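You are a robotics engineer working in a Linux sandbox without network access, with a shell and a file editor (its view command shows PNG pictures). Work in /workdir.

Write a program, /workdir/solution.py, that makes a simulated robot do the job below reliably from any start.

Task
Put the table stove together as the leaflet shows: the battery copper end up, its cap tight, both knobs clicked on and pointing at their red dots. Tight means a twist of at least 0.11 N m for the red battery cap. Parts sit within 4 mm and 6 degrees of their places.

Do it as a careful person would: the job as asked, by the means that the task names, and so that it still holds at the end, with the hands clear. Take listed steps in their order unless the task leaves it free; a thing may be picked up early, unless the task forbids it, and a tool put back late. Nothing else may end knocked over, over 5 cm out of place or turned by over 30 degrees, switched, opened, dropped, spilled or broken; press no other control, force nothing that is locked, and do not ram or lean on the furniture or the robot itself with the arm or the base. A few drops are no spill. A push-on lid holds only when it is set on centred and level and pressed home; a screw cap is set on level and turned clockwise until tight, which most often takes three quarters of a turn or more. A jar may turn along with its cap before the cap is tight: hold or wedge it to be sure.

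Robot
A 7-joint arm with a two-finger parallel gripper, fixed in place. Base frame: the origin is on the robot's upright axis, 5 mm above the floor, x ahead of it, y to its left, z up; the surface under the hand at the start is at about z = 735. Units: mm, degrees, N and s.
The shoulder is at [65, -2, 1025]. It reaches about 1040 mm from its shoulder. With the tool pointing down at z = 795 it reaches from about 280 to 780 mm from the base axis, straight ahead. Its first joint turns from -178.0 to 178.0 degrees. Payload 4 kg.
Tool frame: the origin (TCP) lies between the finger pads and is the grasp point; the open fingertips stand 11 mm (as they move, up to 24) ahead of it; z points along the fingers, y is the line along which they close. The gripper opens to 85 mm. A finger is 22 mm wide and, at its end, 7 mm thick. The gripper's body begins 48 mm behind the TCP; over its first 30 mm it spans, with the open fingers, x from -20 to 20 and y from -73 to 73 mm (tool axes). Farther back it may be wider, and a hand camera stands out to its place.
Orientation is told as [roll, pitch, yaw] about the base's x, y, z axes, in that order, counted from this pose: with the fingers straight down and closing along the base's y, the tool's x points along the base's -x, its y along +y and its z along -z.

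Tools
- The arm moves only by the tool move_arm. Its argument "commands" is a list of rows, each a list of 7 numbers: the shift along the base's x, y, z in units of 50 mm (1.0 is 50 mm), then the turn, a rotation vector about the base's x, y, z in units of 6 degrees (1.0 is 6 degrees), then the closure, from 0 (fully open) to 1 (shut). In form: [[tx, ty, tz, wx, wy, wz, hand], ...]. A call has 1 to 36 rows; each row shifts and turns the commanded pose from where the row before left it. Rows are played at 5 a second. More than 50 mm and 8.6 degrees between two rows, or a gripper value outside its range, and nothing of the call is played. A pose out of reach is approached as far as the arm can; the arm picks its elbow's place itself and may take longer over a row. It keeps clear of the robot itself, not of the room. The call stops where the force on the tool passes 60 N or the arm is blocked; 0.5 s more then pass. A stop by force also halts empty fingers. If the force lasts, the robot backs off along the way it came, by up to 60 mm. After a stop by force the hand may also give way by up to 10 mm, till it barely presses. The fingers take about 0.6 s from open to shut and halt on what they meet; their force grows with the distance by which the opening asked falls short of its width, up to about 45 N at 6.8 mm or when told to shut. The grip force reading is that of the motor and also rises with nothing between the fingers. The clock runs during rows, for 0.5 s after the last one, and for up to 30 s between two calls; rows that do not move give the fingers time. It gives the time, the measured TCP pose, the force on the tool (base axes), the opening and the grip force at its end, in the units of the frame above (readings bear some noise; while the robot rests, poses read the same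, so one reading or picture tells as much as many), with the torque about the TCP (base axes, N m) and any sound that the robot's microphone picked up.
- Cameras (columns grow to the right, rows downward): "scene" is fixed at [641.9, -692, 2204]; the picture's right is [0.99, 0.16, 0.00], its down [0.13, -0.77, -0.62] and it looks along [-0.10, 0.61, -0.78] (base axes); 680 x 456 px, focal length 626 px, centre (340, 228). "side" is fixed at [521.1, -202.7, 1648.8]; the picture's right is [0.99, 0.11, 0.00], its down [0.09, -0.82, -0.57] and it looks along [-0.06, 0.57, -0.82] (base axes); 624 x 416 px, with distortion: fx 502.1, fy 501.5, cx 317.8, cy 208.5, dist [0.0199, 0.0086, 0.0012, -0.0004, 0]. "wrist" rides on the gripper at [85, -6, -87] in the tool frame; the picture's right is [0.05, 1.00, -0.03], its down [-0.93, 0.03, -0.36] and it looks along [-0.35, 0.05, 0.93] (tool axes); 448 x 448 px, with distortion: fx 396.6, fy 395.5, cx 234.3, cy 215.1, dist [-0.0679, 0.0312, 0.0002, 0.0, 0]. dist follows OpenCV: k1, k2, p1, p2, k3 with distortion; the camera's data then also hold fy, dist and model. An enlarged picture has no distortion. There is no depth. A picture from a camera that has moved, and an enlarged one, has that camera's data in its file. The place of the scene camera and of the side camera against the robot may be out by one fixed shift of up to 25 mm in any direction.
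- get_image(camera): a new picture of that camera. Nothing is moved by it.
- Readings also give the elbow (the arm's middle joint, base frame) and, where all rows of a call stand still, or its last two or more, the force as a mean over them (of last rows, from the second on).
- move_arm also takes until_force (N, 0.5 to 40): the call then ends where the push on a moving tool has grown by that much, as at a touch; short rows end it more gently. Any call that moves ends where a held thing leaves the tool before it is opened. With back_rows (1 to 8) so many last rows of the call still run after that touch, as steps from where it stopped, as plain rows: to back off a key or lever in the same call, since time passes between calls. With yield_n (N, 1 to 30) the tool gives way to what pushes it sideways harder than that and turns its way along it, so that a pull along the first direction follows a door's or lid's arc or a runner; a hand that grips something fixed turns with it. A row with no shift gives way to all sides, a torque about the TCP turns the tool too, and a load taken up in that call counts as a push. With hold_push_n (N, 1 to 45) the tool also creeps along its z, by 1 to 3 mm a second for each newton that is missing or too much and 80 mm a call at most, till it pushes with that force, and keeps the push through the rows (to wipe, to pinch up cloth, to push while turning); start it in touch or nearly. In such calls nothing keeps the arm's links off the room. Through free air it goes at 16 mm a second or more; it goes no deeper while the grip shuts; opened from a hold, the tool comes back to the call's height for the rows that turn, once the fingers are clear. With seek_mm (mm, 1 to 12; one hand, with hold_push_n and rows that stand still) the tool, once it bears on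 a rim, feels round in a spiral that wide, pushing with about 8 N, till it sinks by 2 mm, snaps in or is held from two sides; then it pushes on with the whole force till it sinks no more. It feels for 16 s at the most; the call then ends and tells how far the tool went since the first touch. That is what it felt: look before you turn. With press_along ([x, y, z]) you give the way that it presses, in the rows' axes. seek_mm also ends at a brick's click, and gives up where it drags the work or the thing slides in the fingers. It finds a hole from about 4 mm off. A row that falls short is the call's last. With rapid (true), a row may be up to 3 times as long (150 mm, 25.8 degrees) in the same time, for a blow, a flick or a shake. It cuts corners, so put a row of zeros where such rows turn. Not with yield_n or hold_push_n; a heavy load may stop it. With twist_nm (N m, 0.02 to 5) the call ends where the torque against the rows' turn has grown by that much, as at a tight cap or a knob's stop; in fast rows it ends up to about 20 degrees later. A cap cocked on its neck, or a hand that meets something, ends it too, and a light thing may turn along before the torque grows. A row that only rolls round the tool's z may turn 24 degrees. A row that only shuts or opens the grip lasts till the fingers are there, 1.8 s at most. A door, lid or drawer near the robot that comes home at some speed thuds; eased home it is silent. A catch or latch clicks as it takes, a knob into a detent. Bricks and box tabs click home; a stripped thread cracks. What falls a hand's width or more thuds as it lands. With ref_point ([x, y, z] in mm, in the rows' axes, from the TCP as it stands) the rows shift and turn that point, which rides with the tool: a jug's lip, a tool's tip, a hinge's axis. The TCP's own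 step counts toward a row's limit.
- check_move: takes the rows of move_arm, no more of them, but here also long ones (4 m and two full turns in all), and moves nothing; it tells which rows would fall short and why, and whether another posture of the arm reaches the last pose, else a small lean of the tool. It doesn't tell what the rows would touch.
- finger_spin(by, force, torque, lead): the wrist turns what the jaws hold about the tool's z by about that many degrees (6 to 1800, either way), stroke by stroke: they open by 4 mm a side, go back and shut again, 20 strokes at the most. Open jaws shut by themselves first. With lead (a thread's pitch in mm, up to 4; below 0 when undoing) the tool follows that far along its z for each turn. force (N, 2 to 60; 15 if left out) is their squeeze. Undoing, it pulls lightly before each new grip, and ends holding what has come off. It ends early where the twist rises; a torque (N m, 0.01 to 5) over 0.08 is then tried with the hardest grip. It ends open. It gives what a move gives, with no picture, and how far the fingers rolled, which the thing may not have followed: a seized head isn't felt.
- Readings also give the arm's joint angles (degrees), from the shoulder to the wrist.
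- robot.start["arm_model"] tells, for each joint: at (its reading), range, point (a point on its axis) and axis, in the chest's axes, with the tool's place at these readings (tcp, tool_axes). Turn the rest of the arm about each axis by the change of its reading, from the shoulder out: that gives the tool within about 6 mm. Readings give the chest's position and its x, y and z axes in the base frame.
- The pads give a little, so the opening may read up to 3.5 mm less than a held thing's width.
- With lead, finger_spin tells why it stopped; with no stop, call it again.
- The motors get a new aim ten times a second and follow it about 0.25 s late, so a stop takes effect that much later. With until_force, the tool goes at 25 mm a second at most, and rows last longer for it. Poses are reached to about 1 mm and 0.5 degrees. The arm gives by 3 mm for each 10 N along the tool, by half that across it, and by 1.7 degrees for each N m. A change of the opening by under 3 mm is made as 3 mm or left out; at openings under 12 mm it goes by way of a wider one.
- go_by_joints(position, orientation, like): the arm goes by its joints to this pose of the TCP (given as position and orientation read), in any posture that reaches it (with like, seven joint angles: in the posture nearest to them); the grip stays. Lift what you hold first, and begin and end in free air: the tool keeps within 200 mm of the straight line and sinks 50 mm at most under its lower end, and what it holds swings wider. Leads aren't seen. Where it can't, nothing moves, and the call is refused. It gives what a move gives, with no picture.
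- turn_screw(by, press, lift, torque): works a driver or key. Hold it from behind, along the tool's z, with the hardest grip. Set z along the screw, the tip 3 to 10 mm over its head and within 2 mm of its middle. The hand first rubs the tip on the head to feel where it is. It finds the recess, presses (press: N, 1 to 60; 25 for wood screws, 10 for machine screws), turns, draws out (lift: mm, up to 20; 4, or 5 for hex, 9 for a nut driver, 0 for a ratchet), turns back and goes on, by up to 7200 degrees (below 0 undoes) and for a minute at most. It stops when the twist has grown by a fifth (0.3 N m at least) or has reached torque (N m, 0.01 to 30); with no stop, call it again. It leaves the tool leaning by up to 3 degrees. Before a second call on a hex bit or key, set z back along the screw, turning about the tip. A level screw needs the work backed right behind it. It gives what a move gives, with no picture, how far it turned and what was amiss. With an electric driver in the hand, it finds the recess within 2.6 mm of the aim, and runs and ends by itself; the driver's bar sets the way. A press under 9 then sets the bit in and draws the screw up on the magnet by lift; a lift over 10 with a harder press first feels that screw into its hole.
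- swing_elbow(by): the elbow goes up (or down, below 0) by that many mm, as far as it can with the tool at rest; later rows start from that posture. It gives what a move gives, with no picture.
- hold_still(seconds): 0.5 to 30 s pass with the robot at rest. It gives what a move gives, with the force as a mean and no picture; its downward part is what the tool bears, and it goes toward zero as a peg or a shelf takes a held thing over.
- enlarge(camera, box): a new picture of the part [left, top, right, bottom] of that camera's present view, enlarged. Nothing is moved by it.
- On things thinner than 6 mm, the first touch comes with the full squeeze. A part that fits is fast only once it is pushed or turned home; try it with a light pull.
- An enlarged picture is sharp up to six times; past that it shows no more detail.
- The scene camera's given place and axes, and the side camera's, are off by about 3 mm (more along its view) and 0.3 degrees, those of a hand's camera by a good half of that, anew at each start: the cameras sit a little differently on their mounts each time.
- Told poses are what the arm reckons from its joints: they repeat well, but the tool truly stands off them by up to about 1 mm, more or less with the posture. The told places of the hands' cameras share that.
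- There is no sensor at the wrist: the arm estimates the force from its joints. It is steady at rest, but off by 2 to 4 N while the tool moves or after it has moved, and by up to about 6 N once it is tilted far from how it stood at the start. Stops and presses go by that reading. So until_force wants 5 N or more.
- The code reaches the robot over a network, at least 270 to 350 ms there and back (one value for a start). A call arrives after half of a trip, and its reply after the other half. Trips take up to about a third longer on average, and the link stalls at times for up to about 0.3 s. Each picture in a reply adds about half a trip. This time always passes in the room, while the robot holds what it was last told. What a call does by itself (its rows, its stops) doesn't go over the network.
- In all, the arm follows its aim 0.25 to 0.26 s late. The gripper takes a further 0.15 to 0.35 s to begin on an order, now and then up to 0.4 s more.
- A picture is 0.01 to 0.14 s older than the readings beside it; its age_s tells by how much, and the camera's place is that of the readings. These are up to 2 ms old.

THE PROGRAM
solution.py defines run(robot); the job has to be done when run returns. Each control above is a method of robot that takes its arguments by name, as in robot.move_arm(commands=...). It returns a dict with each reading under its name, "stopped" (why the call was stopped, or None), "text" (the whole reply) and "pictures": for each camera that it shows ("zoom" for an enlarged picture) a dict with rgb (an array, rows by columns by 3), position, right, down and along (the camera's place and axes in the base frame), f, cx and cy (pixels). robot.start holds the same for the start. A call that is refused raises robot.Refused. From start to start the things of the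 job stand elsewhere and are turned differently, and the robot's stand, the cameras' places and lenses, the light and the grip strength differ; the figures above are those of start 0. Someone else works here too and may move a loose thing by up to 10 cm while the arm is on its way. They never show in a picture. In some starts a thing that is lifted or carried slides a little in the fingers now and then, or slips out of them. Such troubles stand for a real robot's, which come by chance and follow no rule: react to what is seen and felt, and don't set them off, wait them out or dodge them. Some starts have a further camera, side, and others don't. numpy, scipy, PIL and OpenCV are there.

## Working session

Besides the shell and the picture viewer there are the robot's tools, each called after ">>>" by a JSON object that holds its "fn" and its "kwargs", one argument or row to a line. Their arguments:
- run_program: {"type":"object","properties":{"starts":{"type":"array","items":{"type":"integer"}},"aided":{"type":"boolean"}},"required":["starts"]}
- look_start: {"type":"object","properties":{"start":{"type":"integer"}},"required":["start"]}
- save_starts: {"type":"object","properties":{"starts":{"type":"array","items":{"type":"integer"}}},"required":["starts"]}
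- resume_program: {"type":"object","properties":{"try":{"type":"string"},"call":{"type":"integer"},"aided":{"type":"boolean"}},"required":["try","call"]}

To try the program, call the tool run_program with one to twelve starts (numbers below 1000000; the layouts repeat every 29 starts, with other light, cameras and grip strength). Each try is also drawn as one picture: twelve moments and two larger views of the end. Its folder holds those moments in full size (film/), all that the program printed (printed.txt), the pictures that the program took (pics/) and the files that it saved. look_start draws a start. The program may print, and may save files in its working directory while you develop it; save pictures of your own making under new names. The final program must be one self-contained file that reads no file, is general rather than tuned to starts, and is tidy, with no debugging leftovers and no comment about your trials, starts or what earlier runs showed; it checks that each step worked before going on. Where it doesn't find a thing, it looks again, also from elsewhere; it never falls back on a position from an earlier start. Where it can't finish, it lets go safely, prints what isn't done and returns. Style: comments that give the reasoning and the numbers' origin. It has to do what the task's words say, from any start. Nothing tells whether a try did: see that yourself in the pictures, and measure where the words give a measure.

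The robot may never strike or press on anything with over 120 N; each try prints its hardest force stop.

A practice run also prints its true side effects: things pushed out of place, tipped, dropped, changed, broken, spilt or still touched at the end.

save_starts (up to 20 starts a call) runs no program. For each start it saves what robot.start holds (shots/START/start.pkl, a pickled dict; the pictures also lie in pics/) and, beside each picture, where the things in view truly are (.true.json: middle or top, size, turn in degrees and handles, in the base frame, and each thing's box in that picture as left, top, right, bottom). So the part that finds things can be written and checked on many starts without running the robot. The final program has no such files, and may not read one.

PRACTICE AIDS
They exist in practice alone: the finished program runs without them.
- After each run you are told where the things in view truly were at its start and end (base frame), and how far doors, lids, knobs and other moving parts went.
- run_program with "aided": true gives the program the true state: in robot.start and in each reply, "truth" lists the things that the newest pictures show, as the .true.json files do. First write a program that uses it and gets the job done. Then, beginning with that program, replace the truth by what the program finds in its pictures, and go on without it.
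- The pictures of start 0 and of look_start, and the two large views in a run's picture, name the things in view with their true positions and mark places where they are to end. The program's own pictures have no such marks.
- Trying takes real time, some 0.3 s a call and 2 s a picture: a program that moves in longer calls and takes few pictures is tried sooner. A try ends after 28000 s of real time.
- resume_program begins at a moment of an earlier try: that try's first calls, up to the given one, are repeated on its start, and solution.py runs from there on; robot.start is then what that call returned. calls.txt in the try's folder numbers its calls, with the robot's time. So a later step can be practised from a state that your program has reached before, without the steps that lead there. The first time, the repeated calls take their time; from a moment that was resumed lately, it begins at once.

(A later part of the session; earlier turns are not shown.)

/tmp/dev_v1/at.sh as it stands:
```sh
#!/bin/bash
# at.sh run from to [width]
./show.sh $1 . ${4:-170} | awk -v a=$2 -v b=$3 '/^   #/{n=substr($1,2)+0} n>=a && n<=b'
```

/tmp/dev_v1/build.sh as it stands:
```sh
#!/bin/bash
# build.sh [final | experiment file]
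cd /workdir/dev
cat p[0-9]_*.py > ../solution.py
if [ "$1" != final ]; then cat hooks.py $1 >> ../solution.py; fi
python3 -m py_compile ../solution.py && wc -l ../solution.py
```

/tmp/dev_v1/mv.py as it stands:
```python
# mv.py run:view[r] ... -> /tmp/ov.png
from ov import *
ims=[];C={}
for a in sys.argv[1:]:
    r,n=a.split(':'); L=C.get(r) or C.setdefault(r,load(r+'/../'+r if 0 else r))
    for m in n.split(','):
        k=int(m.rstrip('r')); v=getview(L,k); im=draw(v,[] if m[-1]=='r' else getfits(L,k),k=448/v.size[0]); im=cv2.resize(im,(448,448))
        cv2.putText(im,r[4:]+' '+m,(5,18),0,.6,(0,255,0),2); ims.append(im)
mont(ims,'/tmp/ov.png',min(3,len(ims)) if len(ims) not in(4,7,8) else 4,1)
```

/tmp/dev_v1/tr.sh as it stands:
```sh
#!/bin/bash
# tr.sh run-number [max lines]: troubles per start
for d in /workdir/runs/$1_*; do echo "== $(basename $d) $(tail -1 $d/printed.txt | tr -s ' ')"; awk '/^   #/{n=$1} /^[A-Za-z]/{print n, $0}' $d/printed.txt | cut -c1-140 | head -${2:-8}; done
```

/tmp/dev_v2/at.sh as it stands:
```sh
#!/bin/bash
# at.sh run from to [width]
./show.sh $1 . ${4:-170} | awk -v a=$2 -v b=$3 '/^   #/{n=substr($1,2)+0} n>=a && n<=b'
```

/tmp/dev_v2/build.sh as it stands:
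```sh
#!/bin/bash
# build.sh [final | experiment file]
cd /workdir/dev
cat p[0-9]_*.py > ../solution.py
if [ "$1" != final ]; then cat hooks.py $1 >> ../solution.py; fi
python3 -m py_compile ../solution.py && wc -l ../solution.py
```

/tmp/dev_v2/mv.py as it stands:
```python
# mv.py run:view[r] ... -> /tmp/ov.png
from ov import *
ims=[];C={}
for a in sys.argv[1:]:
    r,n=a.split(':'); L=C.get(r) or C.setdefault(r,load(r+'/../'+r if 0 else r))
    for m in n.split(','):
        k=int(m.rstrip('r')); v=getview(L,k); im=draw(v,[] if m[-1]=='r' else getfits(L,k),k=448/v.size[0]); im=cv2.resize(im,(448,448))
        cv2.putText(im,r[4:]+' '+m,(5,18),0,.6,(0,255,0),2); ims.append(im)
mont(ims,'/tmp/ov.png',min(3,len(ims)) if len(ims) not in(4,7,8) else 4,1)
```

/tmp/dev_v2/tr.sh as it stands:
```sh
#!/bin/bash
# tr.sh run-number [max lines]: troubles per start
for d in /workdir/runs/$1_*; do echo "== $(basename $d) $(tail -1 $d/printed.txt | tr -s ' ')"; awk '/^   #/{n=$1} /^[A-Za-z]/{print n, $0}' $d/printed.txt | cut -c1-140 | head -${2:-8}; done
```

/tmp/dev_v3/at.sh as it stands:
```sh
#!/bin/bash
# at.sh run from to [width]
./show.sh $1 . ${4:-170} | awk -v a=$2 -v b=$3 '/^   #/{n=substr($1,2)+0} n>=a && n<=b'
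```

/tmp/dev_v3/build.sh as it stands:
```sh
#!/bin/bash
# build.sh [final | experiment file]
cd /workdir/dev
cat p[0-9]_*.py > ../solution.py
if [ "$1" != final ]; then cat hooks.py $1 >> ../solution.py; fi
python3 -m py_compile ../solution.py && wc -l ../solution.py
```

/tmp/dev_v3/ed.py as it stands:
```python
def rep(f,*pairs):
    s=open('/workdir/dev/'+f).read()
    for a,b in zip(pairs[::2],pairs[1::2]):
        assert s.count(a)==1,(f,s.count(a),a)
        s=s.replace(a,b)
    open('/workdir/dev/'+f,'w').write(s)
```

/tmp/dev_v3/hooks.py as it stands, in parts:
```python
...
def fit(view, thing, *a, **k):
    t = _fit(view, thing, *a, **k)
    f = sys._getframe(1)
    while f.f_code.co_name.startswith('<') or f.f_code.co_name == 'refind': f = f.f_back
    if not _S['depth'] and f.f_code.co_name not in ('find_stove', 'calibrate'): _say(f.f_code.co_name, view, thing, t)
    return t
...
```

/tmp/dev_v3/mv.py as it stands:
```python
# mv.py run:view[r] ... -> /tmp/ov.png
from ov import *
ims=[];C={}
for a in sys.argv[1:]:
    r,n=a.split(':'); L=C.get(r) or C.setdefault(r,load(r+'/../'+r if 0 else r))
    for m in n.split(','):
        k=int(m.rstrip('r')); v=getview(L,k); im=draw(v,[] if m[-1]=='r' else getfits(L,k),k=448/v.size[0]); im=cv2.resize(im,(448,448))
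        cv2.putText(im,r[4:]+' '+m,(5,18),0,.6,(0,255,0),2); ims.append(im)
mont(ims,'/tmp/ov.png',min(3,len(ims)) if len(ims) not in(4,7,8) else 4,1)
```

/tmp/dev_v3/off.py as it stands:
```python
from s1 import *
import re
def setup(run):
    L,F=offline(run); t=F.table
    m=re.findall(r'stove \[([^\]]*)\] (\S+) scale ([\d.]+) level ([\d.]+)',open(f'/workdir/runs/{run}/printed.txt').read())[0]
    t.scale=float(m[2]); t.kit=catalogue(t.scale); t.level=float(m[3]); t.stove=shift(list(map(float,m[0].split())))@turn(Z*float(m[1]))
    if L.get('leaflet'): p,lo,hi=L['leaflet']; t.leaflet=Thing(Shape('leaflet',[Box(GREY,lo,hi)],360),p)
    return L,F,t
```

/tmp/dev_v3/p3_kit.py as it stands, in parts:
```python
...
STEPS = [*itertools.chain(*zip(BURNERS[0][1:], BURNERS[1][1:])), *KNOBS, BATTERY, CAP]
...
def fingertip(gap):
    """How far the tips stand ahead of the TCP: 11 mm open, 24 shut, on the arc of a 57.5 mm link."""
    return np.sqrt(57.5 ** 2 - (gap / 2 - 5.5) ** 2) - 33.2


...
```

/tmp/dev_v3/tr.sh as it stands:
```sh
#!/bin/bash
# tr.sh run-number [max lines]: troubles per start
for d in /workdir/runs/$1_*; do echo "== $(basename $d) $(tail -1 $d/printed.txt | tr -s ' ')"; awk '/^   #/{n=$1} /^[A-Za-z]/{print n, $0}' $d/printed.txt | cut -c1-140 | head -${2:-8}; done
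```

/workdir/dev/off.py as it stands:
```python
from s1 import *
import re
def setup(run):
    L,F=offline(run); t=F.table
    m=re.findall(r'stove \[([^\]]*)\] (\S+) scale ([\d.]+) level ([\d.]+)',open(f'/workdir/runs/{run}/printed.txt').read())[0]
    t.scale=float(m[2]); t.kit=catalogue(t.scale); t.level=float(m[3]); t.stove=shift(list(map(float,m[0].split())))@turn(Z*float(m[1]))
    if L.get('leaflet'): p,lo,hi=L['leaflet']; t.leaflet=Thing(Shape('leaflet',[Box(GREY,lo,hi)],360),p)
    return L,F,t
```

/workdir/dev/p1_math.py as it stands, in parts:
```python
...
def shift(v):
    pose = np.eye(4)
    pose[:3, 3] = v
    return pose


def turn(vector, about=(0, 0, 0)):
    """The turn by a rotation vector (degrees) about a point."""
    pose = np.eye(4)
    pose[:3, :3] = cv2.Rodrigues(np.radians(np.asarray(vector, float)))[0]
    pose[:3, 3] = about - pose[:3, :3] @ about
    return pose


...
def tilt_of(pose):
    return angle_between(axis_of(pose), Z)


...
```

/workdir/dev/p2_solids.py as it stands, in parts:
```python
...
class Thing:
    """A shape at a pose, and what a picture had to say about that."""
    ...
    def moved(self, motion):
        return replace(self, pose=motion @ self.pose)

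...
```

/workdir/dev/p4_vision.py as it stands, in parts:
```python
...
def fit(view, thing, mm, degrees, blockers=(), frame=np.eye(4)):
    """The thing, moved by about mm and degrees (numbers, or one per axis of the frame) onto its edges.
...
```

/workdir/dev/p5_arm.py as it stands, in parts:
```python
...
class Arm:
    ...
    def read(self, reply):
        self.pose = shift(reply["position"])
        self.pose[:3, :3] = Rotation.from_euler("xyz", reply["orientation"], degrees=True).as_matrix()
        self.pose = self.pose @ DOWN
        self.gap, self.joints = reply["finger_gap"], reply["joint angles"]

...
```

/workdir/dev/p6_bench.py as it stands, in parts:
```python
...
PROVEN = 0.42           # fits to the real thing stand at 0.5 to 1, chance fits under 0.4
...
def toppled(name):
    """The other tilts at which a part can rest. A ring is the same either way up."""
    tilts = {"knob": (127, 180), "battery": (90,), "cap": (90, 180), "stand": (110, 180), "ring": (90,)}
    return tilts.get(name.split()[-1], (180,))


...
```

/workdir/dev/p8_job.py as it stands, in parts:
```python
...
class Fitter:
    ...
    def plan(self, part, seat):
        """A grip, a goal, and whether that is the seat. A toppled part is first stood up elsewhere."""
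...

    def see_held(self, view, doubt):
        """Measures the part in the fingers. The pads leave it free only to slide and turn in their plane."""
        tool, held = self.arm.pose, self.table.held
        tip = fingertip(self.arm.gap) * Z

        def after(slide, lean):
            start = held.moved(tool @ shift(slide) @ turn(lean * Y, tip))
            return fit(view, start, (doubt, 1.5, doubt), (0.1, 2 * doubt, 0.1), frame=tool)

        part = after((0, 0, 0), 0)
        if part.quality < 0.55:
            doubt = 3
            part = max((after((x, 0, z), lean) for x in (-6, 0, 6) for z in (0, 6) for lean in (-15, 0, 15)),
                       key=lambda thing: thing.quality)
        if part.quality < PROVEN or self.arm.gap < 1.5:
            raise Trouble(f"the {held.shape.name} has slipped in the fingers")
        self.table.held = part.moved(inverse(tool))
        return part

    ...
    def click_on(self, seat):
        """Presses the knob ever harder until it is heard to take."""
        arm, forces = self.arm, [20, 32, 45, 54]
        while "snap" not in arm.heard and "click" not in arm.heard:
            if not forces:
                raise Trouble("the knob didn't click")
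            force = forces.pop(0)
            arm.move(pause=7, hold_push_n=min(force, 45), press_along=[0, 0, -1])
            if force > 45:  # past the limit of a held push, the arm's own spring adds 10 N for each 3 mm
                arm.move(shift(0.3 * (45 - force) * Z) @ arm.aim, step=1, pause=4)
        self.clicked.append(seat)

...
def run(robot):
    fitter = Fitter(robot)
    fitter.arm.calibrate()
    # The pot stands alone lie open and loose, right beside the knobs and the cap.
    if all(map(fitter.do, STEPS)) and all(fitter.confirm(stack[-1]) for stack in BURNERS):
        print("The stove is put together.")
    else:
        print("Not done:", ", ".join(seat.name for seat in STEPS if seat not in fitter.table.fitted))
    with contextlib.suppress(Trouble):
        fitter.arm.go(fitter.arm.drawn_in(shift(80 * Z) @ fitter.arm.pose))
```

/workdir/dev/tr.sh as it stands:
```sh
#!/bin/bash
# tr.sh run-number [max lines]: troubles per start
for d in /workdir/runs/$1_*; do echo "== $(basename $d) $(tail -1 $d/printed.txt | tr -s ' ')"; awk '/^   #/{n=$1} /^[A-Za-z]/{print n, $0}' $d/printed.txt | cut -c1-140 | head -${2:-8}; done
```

```bash
cd /workdir/dev && export OMP_NUM_THREADS=1 OPENBLAS_NUM_THREADS=1; ./at.sh 019_start15 47 56 170 | grep -v "search" | awk '/after/{c++; if(c>1 && c%4) next} {print}' | grep -v '^   #'; python3 mv.py 019_start15:12,13r,13; ./at.sh 018_start8 108 116 170 | grep -v search;  ./at.sh 018_start8 164 168 170;  ./at.sh 018_start8 345 350 170
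```

```text
  v11 measure_part drip bowl q0.82 s1.00 c1.0 at[633.5 199.2 748.5] tilt 10.3 d[-0.   0.   0.1] [ 0.3  0.1 -0. ] err[-0.5 -0.8 -0.5] truetilt 10
> plan  #49
  plan 0.9s ('cost 0.48' 'width 3.5' 'lean pick 12 drop 22' array([-48.6  28.1  30.3]))
  v12 pick drip bowl q0.86 s0.92 c1.0 at[634.3 198.8 748.5] tilt 10.1 d[ 0.8 -0.4  0. ] [-0.2 -0.2  0. ] err[ 0.3 -1.2 -0.5] truetilt 10
  v13 after drip bowl q0.09 s0.78 c1.0 at[299.7 502.1 855. ] tilt 1.6 d[-2.   2.9 -1.5] [1.3 0.7 0.6] err[ 1.7 -2.9 12. ] truetilt 11
  v13 after drip bowl q0.08 s0.72 c1.0 at[302.8 496.6 857.4] tilt 12.0 d[ 0.8 -1.5  0.4] [-1.7 -1.  -0.8] err[ 4.8 -8.4 14.4] truetilt 11
  v13 after drip bowl q0.11 s0.75 c1.0 at[306.1 495.  854.7] tilt 17.3 d[ 2.3  0.1 -2.3] [-3.1 -1.7 -1.5] err[  8.1 -10.   11.7] truetilt 11
  v13 after drip bowl q0.12 s0.79 c1.0 at[304.5 503.7 849.3] tilt 2.1 d[ 0.8  3.4 -1.6] [-1.9 -1.  -0.9] err[ 6.5 -1.3  6.3] truetilt 11
  v13 after drip bowl q0.19 s0.71 c1.0 at[296.4 508.7 853.4] tilt 6.6 d[ 0.2  0.1 -3.6] [-6.5 -3.5 -3.1] err[-1.6  3.7 10.4] truetilt 11
drip bowl: the drip bowl has slipped in the fingers
   #110 198.2 n7  p[664.9 -124.0 819.5] o[22.4 0.1 -149.8] F[0.8 -0.7 1.4] T[0.07 0.16 0.03] g15.6/0.0 j[13 38 22]  
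  v30 pick drip bowl q0.84 s0.92 c1.0 at[ 702.1 -188.4  756.2] tilt 0.2 d[-0.  -0.2  0.4] [-0.  -0.2 -0. ] err[ 0.1 -1.4  0.2] truetilt 0
   #112 201.6 n3 UF p[674.0 -140.2 779.1] o[22.6 -0.1 -150.2] F[1.3 0.3 2.0] T[0.0 0.22 -0.03] g15.6/0.0 j[13 34 22]  
   #113 203.1 n1  p[674.1 -140.2 779.4] o[22.6 -0.1 -150.2] F[1.5 0.3 2.0] T[-0.04 0.21 -0.01] g4.9/40.5 j[13 34 22]  
   #114 204.8 n1 {'until_force': 14.0} p[674.7 -140.3 800.0] o[22.5 -0.1 -150.3] F[1.4 0.0 1.0] T[0.18 0.19 -0.07] g4.9/39.8 j[13 37 23]  
   #115 207.8 n15  p[549.7 141.4 870.1] o[21.4 -0.1 -116.4] F[1.5 0.2 0.7] T[0.04 0.08 -0.1] g0.0/34.4 j[ 6 33 18] stopped in row 11: the held thing left the tool; the co
drip bowl: the arm stopped in row 11: the held thing left the tool; the commanded pose is now the measured one
   #116 208.8 n1  p[549.7 141.4 870.1] o[21.2 0.0 -116.4] F[1.2 0.4 1.0] T[0.04 0.06 -0.1] g0.0/34.3 j[ 6 33 18]  
   #164 293.0 n3 UF p[735.6 68.4 773.0] o[0.1 0.0 -90.0] F[0.9 -0.6 1.7] T[0.27 0.12 0.05] g56.2/0.1 j[-8 69 81]  
   #165 295.0 n1  p[735.5 68.5 773.7] o[0.1 0.0 -90.0] F[1.0 -0.5 1.7] T[0.28 0.12 0.06] g43.7/42.7 j[-8 69 81]  
   #166 296.8 n1 {'until_force': 14.0} p[735.6 69.4 794.3] o[0.2 0.0 -90.0] F[1.2 1.7 1.7] T[-0.11 0.09 0.02] g43.7/0.1 j[-8 71 81]  
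   #167 297.9 n11  p[735.1 69.5 803.1] o[0.2 0.0 -89.9] F[0.8 -0.7 1.4] T[0.16 0.04 0.13] g0.0/34.2 j[-8 72 81] stopped in row 1: the held thing left the tool; the comman
small burner head: the arm stopped in row 1: the held thing left the tool; the commanded pose is now the measured one
   #168 299.0 n1  p[735.1 69.4 803.2] o[0.2 0.0 -90.0] F[0.7 -0.8 1.5] T[0.15 0.02 0.13] g0.0/34.6 j[-8 72 81]  
   #346 641.4 n3 UF p[563.7 -193.7 800.0] o[0.4 0.0 150.0] F[1.3 0.0 1.1] T[0.09 0.02 -0.04] g26.2/0.2 j[12 50  0]  
   #347 643.1 n1  p[565.0 -193.8 800.3] o[0.4 0.1 150.0] F[1.9 0.9 1.2] T[-0.06 0.1 -0.07] g13.7/42.8 j[12 50 -1]  
   #348 644.7 n1 {'until_force': 14.0} p[564.7 -194.3 820.2] o[0.4 0.1 150.0] F[0.5 0.3 1.1] T[0.15 -0.07 0.0] g13.7/42.3 j[12 52 -1]  
   #349 647.1 n14  p[599.3 -26.8 935.5] o[0.4 0.0 173.1] F[0.4 0.1 1.3] T[0.09 0.04 -0.1] g0.0/34.4 j[ 7 68 -1] stopped in row 8: the held thing left the tool; the comman
battery: the arm stopped in row 8: the held thing left the tool; the commanded pose is now the measured one
   #350 648.1 n1  p[599.3 -26.8 935.5] o[0.4 0.0 173.1] F[1.4 0.9 1.5] T[-0.04 0.14 -0.08] g0.0/34.5 j[ 7 68 -1]  
```

View /tmp/ov.png

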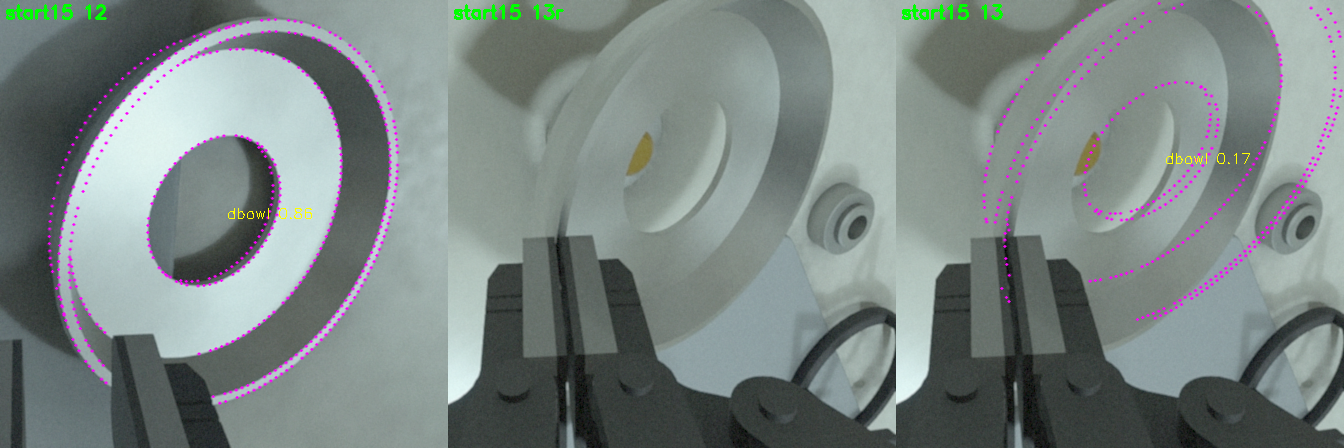

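```bash
cd /workdir/dev && export OMP_NUM_THREADS=1 OPENBLAS_NUM_THREADS=1; python3 - <<'EOF'
from ed import rep
s=open('p8_job.py').read()
a=s.index('    def see_held('); b=s.index('        if part.quality < PROVEN or self.arm.gap < 1.5')
s=s[:a]+'''    def see_held(self, view, doubt):
        """Measures the part in the fingers. It can only slide and turn in the pads' plane, unless it is at their tips."""
        tool, held = self.arm.pose, self.table.held
        part = fit(view, held.moved(tool), (doubt, 1.5, doubt), (0.1, 2 * doubt, 0.1), frame=tool)
        if part.quality < 0.55:
            slips = [shift([x, 0, z]) @ turn([sag, lean, 0], fingertip(self.arm.gap) * Z) for x in (-6, 0, 6)
                     for z, sag in ((0, 0), (6, 0), (6, -10), (6, 10)) for lean in (-15, 0, 15)]
            part = max([part, *(fit(view, held.moved(tool @ slip), (3, 1.5, 3), (3, 6, 1), frame=tool) for slip in slips)],
                       key=lambda thing: thing.quality + 0.1 * (thing is part))
'''+s[b:]
open('p8_job.py','w').write(s)
rep('p8_job.py','[20, 32, 45, 54]','[20, 32, 45, 58]')
EOF
cat > g5.py <<'EOF'
from off import *
L,F,t=setup('018_start2'); t.doubted=False
def lay(sh,tilt,side,xy):
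    th=Thing(sh,turn(tilt*turn(side*Z)[:3,0])@turn(Z*(90 if tilt==127 else 0))@shift(-sh.middle)); return th.moved(shift([*xy,t.level+10-th.foot]))
for seat in STEPS:
    if seat.x>0 and seat.name in('drip bowl','pot stand','knob'): continue
    t.fitted=STEPS[:STEPS.index(seat)]
    for tilt in toppled(seat.name):
        out=[]
        for xy,side in(((560,250),0),((120,620),70),((450,150),200),((700,330),130)):
            p=lay(t.kit[seat.name],tilt,side,xy); t.loose=[p]; F.vacated=[lay(t.kit['drip bowl'],0,0,(600,170))]
            try:
                g,goal,direct=F.plan(p,seat); out.append('%s%d(%d/%d)'%('D' if direct else 't',tilt_of(goal),180-tilt_of(p.pose@g.tool),180-tilt_of(goal@g.tool)))
            except Trouble: out.append('NONE')
        print(seat.name,tilt,out,flush=True)
EOF
python3 g5.py
```

```text
drip bowl 180 ['NONE', 'NONE', 'NONE', 'NONE']
large burner head 180 ['t89(54/36)', 't90(54/36)', 't89(54/36)', 't89(54/36)']
small burner head 180 ['t89(54/36)', 't90(54/36)', 't89(54/36)', 't89(54/36)']
large flame ring 90 ['t31(41/16)', 't31(36/22)', 't31(42/16)', 't46(10/43)']
small flame ring 90 ['t29(41/18)', 't29(36/24)', 't29(42/18)', 't44(10/45)']
large burner lid 180 ['NONE', 'NONE', 'NONE', 'NONE']
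small burner lid 180 ['NONE', 'NONE', 'NONE', 'NONE']
pot stand 110 ['t38(62/27)', 't38(35/45)', 't25(60/28)', 't51(10/68)']
pot stand 180 ['t89(54/36)', 't90(36/54)', 't90(36/54)', 't90(36/54)']
knob 127 ['t31(55/40)', 't42(44/41)', 't31(55/40)', 't90(33/30)']
knob 180 ['t89(54/36)', 't90(36/54)', 't89(54/36)', 't90(60/30)']
battery 90 ['D0(54/36)', 't12(25/53)', 't3(36/50)', 't90(7/5)']
battery cap 90 ['D0(54/36)', 't21(31/38)', 'D0(54/36)', 't32(10/57)']
battery cap 180 ['t89(54/36)', 't90(54/36)', 't89(54/36)', 't89(54/36)']
```

```bash
cd /workdir/dev && sed -i "s/^    if not _S\['depth'\] and f.f_code.co_name not in ('find_stove', 'calibrate'): /    if not _S['depth'] and f.f_code.co_name not in ('find_stove', 'calibrate') and not (a[1:2] == ((3, 6, 1),) and t.quality < .42): /" hooks.py && ./build.sh
```

```text
1726 ../solution.py
```

>>> {"fn": "run_program", "kwargs": {
  "starts": [18,19,20,21,23,24,25,26],
  "aided": true
}}

```text
start 18: the program ran to its end; ended at 752 s after 390 calls; force stops 0; side effects: none; picture: runs/020_start18/film.png
truly, at the start (base frame, mm): table stove middle [360.0, 459.0, 780.0], turned -30.0 degrees; drip bowl middle [-50.0, 511.0, 756.0], turned -179.0 degrees; large burner head middle [176.0, 542.0, 758.0], turned -44.0 degrees; large flame ring middle [172.0, 626.0, 755.0], turned -65.0 degrees; large burner lid middle [236.0, 697.0, 756.0], turned 84.0 degrees; iron pot stand middle [119.0, 736.0, 777.0], turned 80.0 degrees; drip bowl middle [683.0, 238.0, 756.0], turned 96.0 degrees; small burner head middle [658.0, 497.0, 749.0], turned 13.0 degrees; small flame ring middle [603.0, 268.0, 755.0], turned 127.0 degrees; small burner lid middle [544.0, 165.0, 756.0], turned -88.0 degrees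; iron pot stand middle [769.0, 394.0, 777.0], turned 40.0 degrees; battery middle [654.0, 115.0, 773.0], turned 163.0 degrees; stove knob middle [91.0, 462.0, 761.0], turned -135.0 degrees; stove knob middle [517.0, 222.0, 761.0], turned -94.0 degrees; red battery cap middle [669.0, 99.0, 760.0], turned 87.0 degrees
truly, at the end (base frame, mm): table stove middle [360.0, 459.0, 780.0], turned -30.0 degrees; drip bowl middle [310.0, 522.0, 806.0], turned 151.0 degrees; large burner head middle [310.0, 522.0, 818.0], turned -44.0 degrees; large flame ring middle [310.0, 522.0, 828.0], turned -94.0 degrees; large burner lid middle [309.0, 522.0, 835.0], turned 84.0 degrees; iron pot stand middle [310.0, 522.0, 827.0], turned 60.0 degrees; drip bowl middle [440.0, 448.0, 806.0], turned 125.0 degrees; small burner head middle [440.0, 447.0, 818.0], turned 13.0 degrees; small flame ring middle [440.0, 447.0, 828.0], turned 157.0 degrees; small burner lid middle [440.0, 446.0, 835.0], turned -58.0 degrees; iron pot stand middle [440.0, 448.0, 827.0], turned 60.0 degrees; battery middle [427.0, 336.0, 795.0], turned -169.0 degrees; stove knob middle [281.0, 410.0, 812.0], turned -30.0 degrees; stove knob middle [358.0, 366.0, 812.0], turned -30.0 degrees; red battery cap middle [427.0, 335.0, 812.0], turned -92.0 degrees; table stove leaflet middle [598.0, 716.0, 863.0], turned -34.0 degrees
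                                                                                                                                                                                                                                                                                                                                                                                                                                                                                                                                                                                                                                                                                                                                                                                                                                                                                                                                                                                                                                                                                                                                                                                                                                                                                                                                                                                                                                                                                                                                                                                                                                                                                                                                                                                                                                                                                                                                                                                                                                                                                                                                                                                                                                                                                                                                                                                                                                                                                                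                                                             
 END calls 390 t 752.2 cpu 75 mem 352

start 19: the program ran to its end; ended at 879 s after 464 calls; force stops 0; side effects: none; picture: runs/020_start19/film.png
truly, at the start (base frame, mm): table stove middle [329.0, 408.0, 788.0], turned -43.0 degrees; drip bowl middle [-85.0, 620.0, 764.0], turned 174.0 degrees; large burner head middle [318.0, 708.0, 756.0], turned 50.0 degrees; large flame ring middle [159.0, 595.0, 763.0], turned -154.0 degrees; large burner lid middle [97.0, 571.0, 764.0], turned -121.0 degrees; iron pot stand middle [146.0, 758.0, 785.0], turned -1.0 degrees; drip bowl middle [574.0, 149.0, 764.0], turned 112.0 degrees; small burner head middle [673.0, 369.0, 761.0], turned 139.0 degrees; small flame ring middle [516.0, 214.0, 763.0], turned -86.0 degrees; small burner lid middle [382.0, 149.0, 764.0], turned 35.0 degrees; iron pot stand middle [737.0, 267.0, 785.0], turned 151.0 degrees; battery middle [449.0, 107.0, 781.0], turned -134.0 degrees; stove knob middle [86.0, 466.0, 769.0], turned 152.0 degrees; stove knob middle [622.0, 77.0, 769.0], turned -157.0 degrees; red battery cap middle [447.0, 165.0, 768.0], turned -113.0 degrees; green draining board middle [68.0, 630.0, 752.0], turned -41.0 degrees
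truly, at the end (base frame, mm): table stove middle [329.0, 408.0, 788.0], turned -43.0 degrees; drip bowl middle [294.0, 481.0, 815.0], turned 132.0 degrees; large burner head middle [293.0, 482.0, 826.0], turned 37.0 degrees; large flame ring middle [293.0, 482.0, 836.0], turned -166.0 degrees; large burner lid middle [293.0, 483.0, 843.0], turned -134.0 degrees; iron pot stand middle [294.0, 483.0, 835.0], turned -43.0 degrees; drip bowl middle [405.0, 379.0, 815.0], turned 129.0 degrees; small burner head middle [405.0, 378.0, 826.0], turned 126.0 degrees; small flame ring middle [405.0, 378.0, 836.0], turned -69.0 degrees; small burner lid middle [406.0, 378.0, 843.0], turned 53.0 degrees; iron pot stand middle [405.0, 378.0, 835.0], turned 137.0 degrees; battery middle [367.0, 270.0, 802.0], turned -118.0 degrees; stove knob middle [239.0, 377.0, 821.0], turned -42.0 degrees; stove knob middle [306.0, 316.0, 821.0], turned -43.0 degrees; red battery cap middle [367.0, 270.0, 820.0], turned 85.0 degrees; table stove leaflet middle [610.0, 609.0, 873.0], turned -44.0 degrees
                                                                                                                                                                                                                                                                                                                                                                                                                                                                                                                                                                                                                                                                                                                                                                                                                                                                                                                                                                                                                                                                                                                                                                                                                                                                                                                                                     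                                                                                                                                                                                                                                                                                                                                                                                                                                                                                                                                                                                                                                                                                                                                                                                                                                                                                                                                                                                                                                                                                                                                                                                                        
 END calls 464 t 879.0 cpu 83 mem 352

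start 20: the program ran to its end; ended at 32 s after 24 calls; force stops 0; side effects: none; picture: runs/020_start20/film.png
truly, at the start (base frame, mm): table stove middle [351.0, 463.0, 783.0], turned -38.0 degrees; drip bowl middle [-35.0, 671.0, 759.0], turned 162.0 degrees; large burner head middle [261.0, 817.0, 752.0], turned -50.0 degrees; large flame ring middle [110.0, 577.0, 758.0], turned 98.0 degrees; large burner lid middle [224.0, 624.0, 759.0], turned 98.0 degrees; iron pot stand middle [117.0, 762.0, 780.0], turned -126.0 degrees; drip bowl middle [679.0, 216.0, 759.0], turned 145.0 degrees; small burner head middle [606.0, 493.0, 761.0], turned -169.0 degrees; small flame ring middle [558.0, 282.0, 758.0], turned -14.0 degrees; small burner lid middle [598.0, 377.0, 759.0], turned 141.0 degrees; iron pot stand middle [813.0, 429.0, 777.0], turned -114.0 degrees; battery middle [604.0, 228.0, 776.0], turned 179.0 degrees; stove knob middle [98.0, 476.0, 764.0], turned -94.0 degrees; stove knob middle [479.0, 217.0, 764.0], turned 151.0 degrees; red battery cap middle [633.0, 133.0, 763.0], turned 70.0 degrees
truly, at the end (base frame, mm): table stove middle [351.0, 463.0, 783.0], turned -38.0 degrees; drip bowl middle [-35.0, 671.0, 759.0], turned 162.0 degrees; large burner head middle [261.0, 817.0, 752.0], turned -50.0 degrees; large flame ring middle [110.0, 577.0, 758.0], turned 98.0 degrees; large burner lid middle [224.0, 624.0, 759.0], turned 98.0 degrees; iron pot stand middle [117.0, 762.0, 780.0], turned -126.0 degrees; drip bowl middle [679.0, 216.0, 759.0], turned 145.0 degrees; small burner head middle [606.0, 493.0, 761.0], turned -169.0 degrees; small flame ring middle [558.0, 282.0, 758.0], turned -14.0 degrees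; small burner lid middle [598.0, 377.0, 759.0], turned 141.0 degrees; iron pot stand middle [813.0, 429.0, 777.0], turned -114.0 degrees; battery middle [604.0, 228.0, 776.0], turned 179.0 degrees; stove knob middle [98.0, 476.0, 764.0], turned -94.0 degrees; stove knob middle [479.0, 217.0, 764.0], turned 151.0 degrees; red battery cap middle [633.0, 133.0, 763.0], turned 70.0 degrees
                                                                                                                                                                                                                                                                                                                                                                                                                                                                                                                                                                                                                                                                                                                                                                                                                                                                                                                                                                                                                                                                                                                                                                                                                                                                                                                                                                                                                                                                                                                                                                                                                                                                                                                                                                                                                                                                                                                                                                                                                                                                                          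                                                                                                                                                                                                                                                                                                                                                                                                                                                                      
 END calls 24 t 31.8 cpu 1 mem 102

start 21: the program ran to its end; ended at 862 s after 456 calls; force stops 0; side effects: none; picture: runs/020_start21/film.png
truly, at the start (base frame, mm): table stove middle [474.0, 343.0, 786.0], turned -55.0 degrees; drip bowl middle [185.0, 591.0, 762.0], turned 123.0 degrees; large burner head middle [386.0, 594.0, 764.0], turned -50.0 degrees; large flame ring middle [466.0, 617.0, 761.0], turned -63.0 degrees; large burner lid middle [311.0, 495.0, 762.0], turned 38.0 degrees; iron pot stand middle [357.0, 735.0, 783.0], turned 6.0 degrees; drip bowl middle [632.0, -94.0, 758.0], turned 151.0 degrees; small burner head middle [709.0, 301.0, 755.0], turned 39.0 degrees; small flame ring middle [681.0, 109.0, 761.0], turned 22.0 degrees; small burner lid middle [565.0, 153.0, 762.0], turned 68.0 degrees; iron pot stand middle [829.0, 190.0, 780.0], turned 171.0 degrees; battery middle [606.0, 45.0, 779.0], turned 68.0 degrees; stove knob middle [245.0, 424.0, 767.0], turned 92.0 degrees; stove knob middle [513.0, 105.0, 767.0], turned -27.0 degrees; red battery cap middle [551.0, 10.0, 765.0], turned -179.0 degrees
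truly, at the end (base frame, mm): table stove middle [474.0, 343.0, 786.0], turned -55.0 degrees; drip bowl middle [455.0, 422.0, 813.0], turned 98.0 degrees; large burner head middle [454.0, 422.0, 825.0], turned -73.0 degrees; large flame ring middle [454.0, 423.0, 835.0], turned -58.0 degrees; large burner lid middle [455.0, 423.0, 842.0], turned 16.0 degrees; iron pot stand middle [455.0, 423.0, 834.0], turned -55.0 degrees; drip bowl middle [542.0, 298.0, 813.0], turned -174.0 degrees; small burner head middle [542.0, 298.0, 825.0], turned 43.0 degrees; small flame ring middle [543.0, 299.0, 835.0], turned 27.0 degrees; small burner lid middle [544.0, 298.0, 842.0], turned 74.0 degrees; iron pot stand middle [542.0, 297.0, 834.0], turned -144.0 degrees; battery middle [483.0, 200.0, 801.0], turned 109.0 degrees; stove knob middle [379.0, 332.0, 819.0], turned -55.0 degrees; stove knob middle [432.0, 257.0, 819.0], turned -55.0 degrees; red battery cap middle [482.0, 199.0, 819.0], turned 14.0 degrees; grey draining board middle [661.0, 103.0, 750.0], turned -59.0 degrees
                                                                                                                                                                                                                                                                                                                                                                                                                                                                                                                                                                                                                                                                                                                                                                                                                                                                                                                                                                                                                                                                                                                                                                                                                                                                                                                                                         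                                                                                                                                                                                                                                                                                                                                                                                                                                                                                                                                                                                                                                                                                                                                                                                                                                                                                                                                                                                                                                                                                                                                                                                                    
 END calls 456 t 861.6 cpu 82 mem 351

start 23: the program ran to its end; ended at 940 s after 472 calls; force stops 0; side effects: none; picture: runs/020_start23/film.png
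truly, at the start (base frame, mm): table stove middle [303.0, 497.0, 776.0], turned 60.0 degrees; drip bowl middle [-87.0, 558.0, 752.0], turned -168.0 degrees; large burner head middle [160.0, 757.0, 749.0], turned -169.0 degrees; large flame ring middle [100.0, 629.0, 750.0], turned 56.0 degrees; large burner lid middle [11.0, 516.0, 752.0], turned 96.0 degrees; iron pot stand middle [41.0, 819.0, 771.0], turned -129.0 degrees; drip bowl middle [577.0, 212.0, 752.0], turned -81.0 degrees; small burner head middle [439.0, 340.0, 754.0], turned -75.0 degrees; small flame ring middle [515.0, 443.0, 750.0], turned 130.0 degrees; small burner lid middle [476.0, 252.0, 752.0], turned 128.0 degrees; iron pot stand middle [692.0, 334.0, 773.0], turned -17.0 degrees; battery middle [449.0, 185.0, 769.0], turned -99.0 degrees; stove knob middle [-12.0, 464.0, 757.0], turned -92.0 degrees; stove knob middle [410.0, 209.0, 757.0], turned 155.0 degrees; red battery cap middle [502.0, 147.0, 755.0], turned -90.0 degrees; green draining board middle [1.0, 637.0, 739.0], turned -30.0 degrees
truly, at the end (base frame, mm): table stove middle [303.0, 498.0, 776.0], turned 60.0 degrees; drip bowl middle [238.0, 446.0, 803.0], turned 161.0 degrees; large burner head middle [238.0, 446.0, 815.0], turned -108.0 degrees; large flame ring middle [239.0, 447.0, 825.0], turned 25.0 degrees; large burner lid middle [238.0, 447.0, 833.0], turned 66.0 degrees; iron pot stand middle [239.0, 447.0, 824.0], turned -120.0 degrees; drip bowl middle [315.0, 580.0, 803.0], turned -22.0 degrees; small burner head middle [316.0, 580.0, 815.0], turned -46.0 degrees; small flame ring middle [316.0, 580.0, 825.0], turned 160.0 degrees; small burner lid middle [315.0, 581.0, 833.0], turned 158.0 degrees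; iron pot stand middle [316.0, 580.0, 824.0], turned 60.0 degrees; battery middle [431.0, 566.0, 791.0], turned -79.0 degrees; stove knob middle [400.0, 495.0, 809.0], turned 60.0 degrees; stove knob middle [353.0, 415.0, 809.0], turned 60.0 degrees; red battery cap middle [432.0, 566.0, 809.0], turned 24.0 degrees; table stove leaflet middle [543.0, 752.0, 863.0], turned -39.0 degrees
                                                                                                                                                                                                                                                                                                                                                                                                                                                                                                                                                                                                                                                                                                                                                                                                                                                                                                                                                                                                                                                                                                                                                                                                                                                                                                                                                                                                                                                                                                                                                                                                                                                                                                                                                                                                                                                                                                                                                                                                                                                                                          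                                                                                                                                                                                                                                                                                                                                                                                                                                                                  
 END calls 472 t 939.5 cpu 109 mem 351

start 24: the program ran to its end; ended at 1706 s after 709 calls; force stops 0; side effects: none; picture: runs/020_start24/film.png
truly, at the start (base frame, mm): table stove middle [436.0, 312.0, 783.0], turned -49.0 degrees; drip bowl middle [70.0, 421.0, 759.0], turned 135.0 degrees; large burner head middle [180.0, 504.0, 760.0], turned 59.0 degrees; large flame ring middle [240.0, 415.0, 757.0], turned 137.0 degrees; large burner lid middle [346.0, 575.0, 758.0], turned -82.0 degrees; iron pot stand middle [252.0, 651.0, 780.0], turned 34.0 degrees; drip bowl middle [699.0, -8.0, 759.0], turned 166.0 degrees; small burner head middle [589.0, 43.0, 760.0], turned 27.0 degrees; small flame ring middle [635.0, 156.0, 757.0], turned -43.0 degrees; small burner lid middle [709.0, 208.0, 758.0], turned -93.0 degrees; iron pot stand middle [830.0, 170.0, 780.0], turned -94.0 degrees; battery middle [597.0, 1.0, 776.0], turned 91.0 degrees; stove knob middle [160.0, 349.0, 764.0], turned 108.0 degrees; stove knob middle [649.0, -86.0, 764.0], turned -116.0 degrees; red battery cap middle [529.0, 26.0, 762.0], turned -162.0 degrees; table stove leaflet middle [659.0, 570.0, 873.0], turned -30.0 degrees
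truly, at the end (base frame, mm): table stove middle [436.0, 312.0, 783.0], turned -49.0 degrees; drip bowl middle [407.0, 390.0, 810.0], turned 85.0 degrees; large burner head middle [408.0, 390.0, 822.0], turned 40.0 degrees; large flame ring middle [408.0, 390.0, 833.0], turned 117.0 degrees; large burner lid middle [408.0, 390.0, 840.0], turned -98.0 degrees; iron pot stand middle [408.0, 391.0, 832.0], turned 40.0 degrees; drip bowl middle [509.0, 272.0, 810.0], turned -154.0 degrees; small burner head middle [508.0, 273.0, 822.0], turned 69.0 degrees; small flame ring middle [509.0, 273.0, 833.0], turned -32.0 degrees; small burner lid middle [508.0, 273.0, 840.0], turned -89.0 degrees; iron pot stand middle [508.0, 273.0, 832.0], turned -49.0 degrees; battery middle [597.0, 1.0, 776.0], turned 91.0 degrees; stove knob middle [341.0, 292.0, 817.0], turned -50.0 degrees; stove knob middle [577.0, -29.0, 768.0], turned -58.0 degrees; red battery cap middle [529.0, 26.0, 762.0], turned -162.0 degrees
                                                                                                                                                                                                                                                                                                                                                                                                                                                                                                                                                                                                                                                                                                                                                                                                                                                                                                                                                                                                                                                                                                                                                                                                                                                                                                                                                                                                                                   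                                                                                                                                                                                                                                                                                                                                                                                                                                                                                                                                                                                                                                                                                                                                                                                                                                                                                                                                                                                                                                                                                                                       
 END calls 709 t 1705.4 cpu 1111 mem 419

start 25: the program ran to its end; ended at 719 s after 382 calls; force stops 0; side effects: none; picture: runs/020_start25/film.png
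truly, at the start (base frame, mm): table stove middle [465.0, 291.0, 789.0], turned 34.0 degrees; drip bowl middle [216.0, 695.0, 766.0], turned -74.0 degrees; large burner head middle [513.0, 606.0, 758.0], turned -52.0 degrees; large flame ring middle [315.0, 521.0, 765.0], turned -158.0 degrees; large burner lid middle [439.0, 474.0, 756.0], turned -17.0 degrees; iron pot stand middle [399.0, 709.0, 786.0], turned -44.0 degrees; drip bowl middle [657.0, -9.0, 766.0], turned 131.0 degrees; small burner head middle [737.0, 303.0, 758.0], turned -91.0 degrees; small flame ring middle [547.0, 100.0, 765.0], turned -44.0 degrees; small burner lid middle [584.0, -113.0, 758.0], turned 11.0 degrees; iron pot stand middle [787.0, 165.0, 786.0], turned -78.0 degrees; battery middle [527.0, -7.0, 773.0], turned -111.0 degrees; stove knob middle [574.0, -42.0, 771.0], turned 127.0 degrees; stove knob middle [496.0, 42.0, 762.0], turned 31.0 degrees; red battery cap middle [204.0, 477.0, 769.0], turned -45.0 degrees; grey draining board middle [671.0, 79.0, 754.0], turned -68.0 degrees
truly, at the end (base frame, mm): table stove middle [465.0, 291.0, 789.0], turned 34.0 degrees; drip bowl middle [511.0, 355.0, 815.0], turned -129.0 degrees; large burner head middle [388.0, 274.0, 827.0], turned -79.0 degrees; large flame ring middle [389.0, 274.0, 837.0], turned 175.0 degrees; large burner lid middle [390.0, 275.0, 843.0], turned -42.0 degrees; iron pot stand middle [511.0, 355.0, 836.0], turned -56.0 degrees; drip bowl middle [388.0, 273.0, 815.0], turned 164.0 degrees; small burner head middle [511.0, 356.0, 827.0], turned -86.0 degrees; small flame ring middle [512.0, 356.0, 837.0], turned -10.0 degrees; small burner lid middle [513.0, 356.0, 843.0], turned 69.0 degrees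; iron pot stand middle [388.0, 273.0, 836.0], turned -56.0 degrees; battery middle [604.0, 296.0, 803.0], turned -83.0 degrees; stove knob middle [547.0, 248.0, 821.0], turned 34.0 degrees; stove knob middle [474.0, 199.0, 821.0], turned 34.0 degrees; red battery cap middle [605.0, 296.0, 821.0], turned -21.0 degrees; table stove leaflet middle [757.0, 594.0, 876.0], turned -58.0 degrees
                                                                                                                                                                                                                                                                                                                                                                                                                                                                                                                                                                                                                                                                                                                                                                                                                                                                                                                                                                                                                                                                                                                                                                                                                                                                                                                                                                                                                                                                                                                                                                                                                                                                                                                                                                                                                                                                                                                                                                                                                                                                                        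                                                                                                                                                                                                                                                                                                                                                                                                                                                                     
 END calls 382 t 719.3 cpu 61 mem 350

start 26: the program ran to its end; ended at 766 s after 412 calls; force stops 0; side effects: none; picture: runs/020_start26/film.png
truly, at the start (base frame, mm): table stove middle [418.0, 463.0, 770.0], turned -34.0 degrees; drip bowl middle [16.0, 502.0, 747.0], turned 110.0 degrees; large burner head middle [291.0, 710.0, 749.0], turned 52.0 degrees; large flame ring middle [180.0, 525.0, 745.0], turned -23.0 degrees; large burner lid middle [219.0, 624.0, 746.0], turned 156.0 degrees; iron pot stand middle [184.0, 792.0, 764.0], turned -78.0 degrees; drip bowl middle [755.0, 176.0, 747.0], turned -111.0 degrees; small burner head middle [722.0, 484.0, 739.0], turned -67.0 degrees; small flame ring middle [558.0, 288.0, 745.0], turned -24.0 degrees; small burner lid middle [621.0, 370.0, 746.0], turned -21.0 degrees; iron pot stand middle [812.0, 323.0, 767.0], turned -122.0 degrees; battery middle [607.0, 203.0, 763.0], turned 37.0 degrees; stove knob middle [80.0, 431.0, 742.0], turned -80.0 degrees; stove knob middle [664.0, 115.0, 752.0], turned -45.0 degrees; red battery cap middle [559.0, 178.0, 750.0], turned 33.0 degrees; grey draining board middle [678.0, 281.0, 735.0], turned -35.0 degrees
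truly, at the end (base frame, mm): table stove middle [418.0, 463.0, 770.0], turned -34.0 degrees; drip bowl middle [373.0, 528.0, 796.0], turned 107.0 degrees; large burner head middle [373.0, 528.0, 807.0], turned 49.0 degrees; large flame ring middle [373.0, 528.0, 817.0], turned -59.0 degrees; large burner lid middle [373.0, 528.0, 824.0], turned 152.0 degrees; iron pot stand middle [373.0, 528.0, 816.0], turned -124.0 degrees; drip bowl middle [494.0, 446.0, 796.0], turned -86.0 degrees; small burner head middle [495.0, 446.0, 807.0], turned -71.0 degrees; small flame ring middle [496.0, 446.0, 817.0], turned 1.0 degrees; small burner lid middle [496.0, 447.0, 824.0], turned 5.0 degrees; iron pot stand middle [494.0, 446.0, 816.0], turned -124.0 degrees; battery middle [476.0, 337.0, 784.0], turned 58.0 degrees; stove knob middle [336.0, 421.0, 802.0], turned -34.0 degrees; stove knob middle [409.0, 371.0, 802.0], turned -34.0 degrees; red battery cap middle [475.0, 337.0, 801.0], turned -110.0 degrees; table stove leaflet middle [574.0, 745.0, 857.0], turned -38.0 degrees
                                                                                                                                                                                                                                                                                                                                                                                                                                                                                                                                                                                                                                                                                                                                                                                                                                                                                                                                                                                                                                                                                                                                                                                                                                                                                                                                                        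                                                                                                                                                                                                                                                                                                                                                                                                                                                                                                                                                                                                                                                                                                                                                                                                                                                                                                                                                                                                                                                                                                                                                                                                     
 END calls 412 t 765.8 cpu 66 mem 349
```

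```bash
cd /workdir/dev; ./tr.sh 020 | cut -c1-220 | head -80; ls ../runs | tail -12
```

```text
== 020_start18  END calls 390 t 752.2 cpu 75 mem 352
#388 The stove is put together.
== 020_start19  END calls 464 t 879.0 cpu 83 mem 352
#264 knob: the spindle isn't where it was
#462 The stove is put together.
== 020_start20  END calls 24 t 31.8 cpu 1 mem 102
#4 drip bowl: the arm can't reach its goal
#6 drip bowl: the arm can't reach its goal
#8 drip bowl: the arm can't reach its goal
#10 drip bowl: the arm can't reach its goal
#12 drip bowl: the arm can't reach its goal
#14 drip bowl: the arm can't reach its goal
#16 drip bowl: the arm can't reach its goal
#18 drip bowl: the arm can't reach its goal
== 020_start21  END calls 456 t 861.6 cpu 82 mem 351
#86 large burner head: the arm stopped in row 5: the held thing left the tool; the commanded pose is now the measured one
#118 small burner head: the fingers didn't get down to the small burner head
#127 small burner head: the fingers didn't get down to the small burner head
#194 large burner lid: the arm stopped in row 5: the held thing left the tool; the commanded pose is now the measured one
#454 The stove is put together.
== 020_start23  END calls 472 t 939.5 cpu 109 mem 351
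#98 large burner head: the boss isn't where it was
#252 pot stand: the pot stand is no longer where it was
#470 The stove is put together.
== 020_start24  END calls 709 t 1705.4 cpu 1111 mem 419
#259 knob: the arm stopped in row 7: the held thing left the tool; the commanded pose is now the measured one
#295 knob: the knob wasn't found
#371 knob: the knob wasn't found
#437 knob: the knob wasn't found
#501 knob: the knob wasn't found
#554 knob: the knob wasn't found
#609 knob: the knob wasn't found
#659 knob: the knob wasn't found
== 020_start25  END calls 382 t 719.3 cpu 61 mem 350
#380 The stove is put together.
== 020_start26  END calls 412 t 765.8 cpu 66 mem 349
#118 large flame ring: the fingers didn't get down to the large flame ring
#410 The stove is put together.
018_start6
018_start8
019_start15
019_start23
020_start18
020_start19
020_start20
020_start21
020_start23
020_start24
020_start25
020_start26
```

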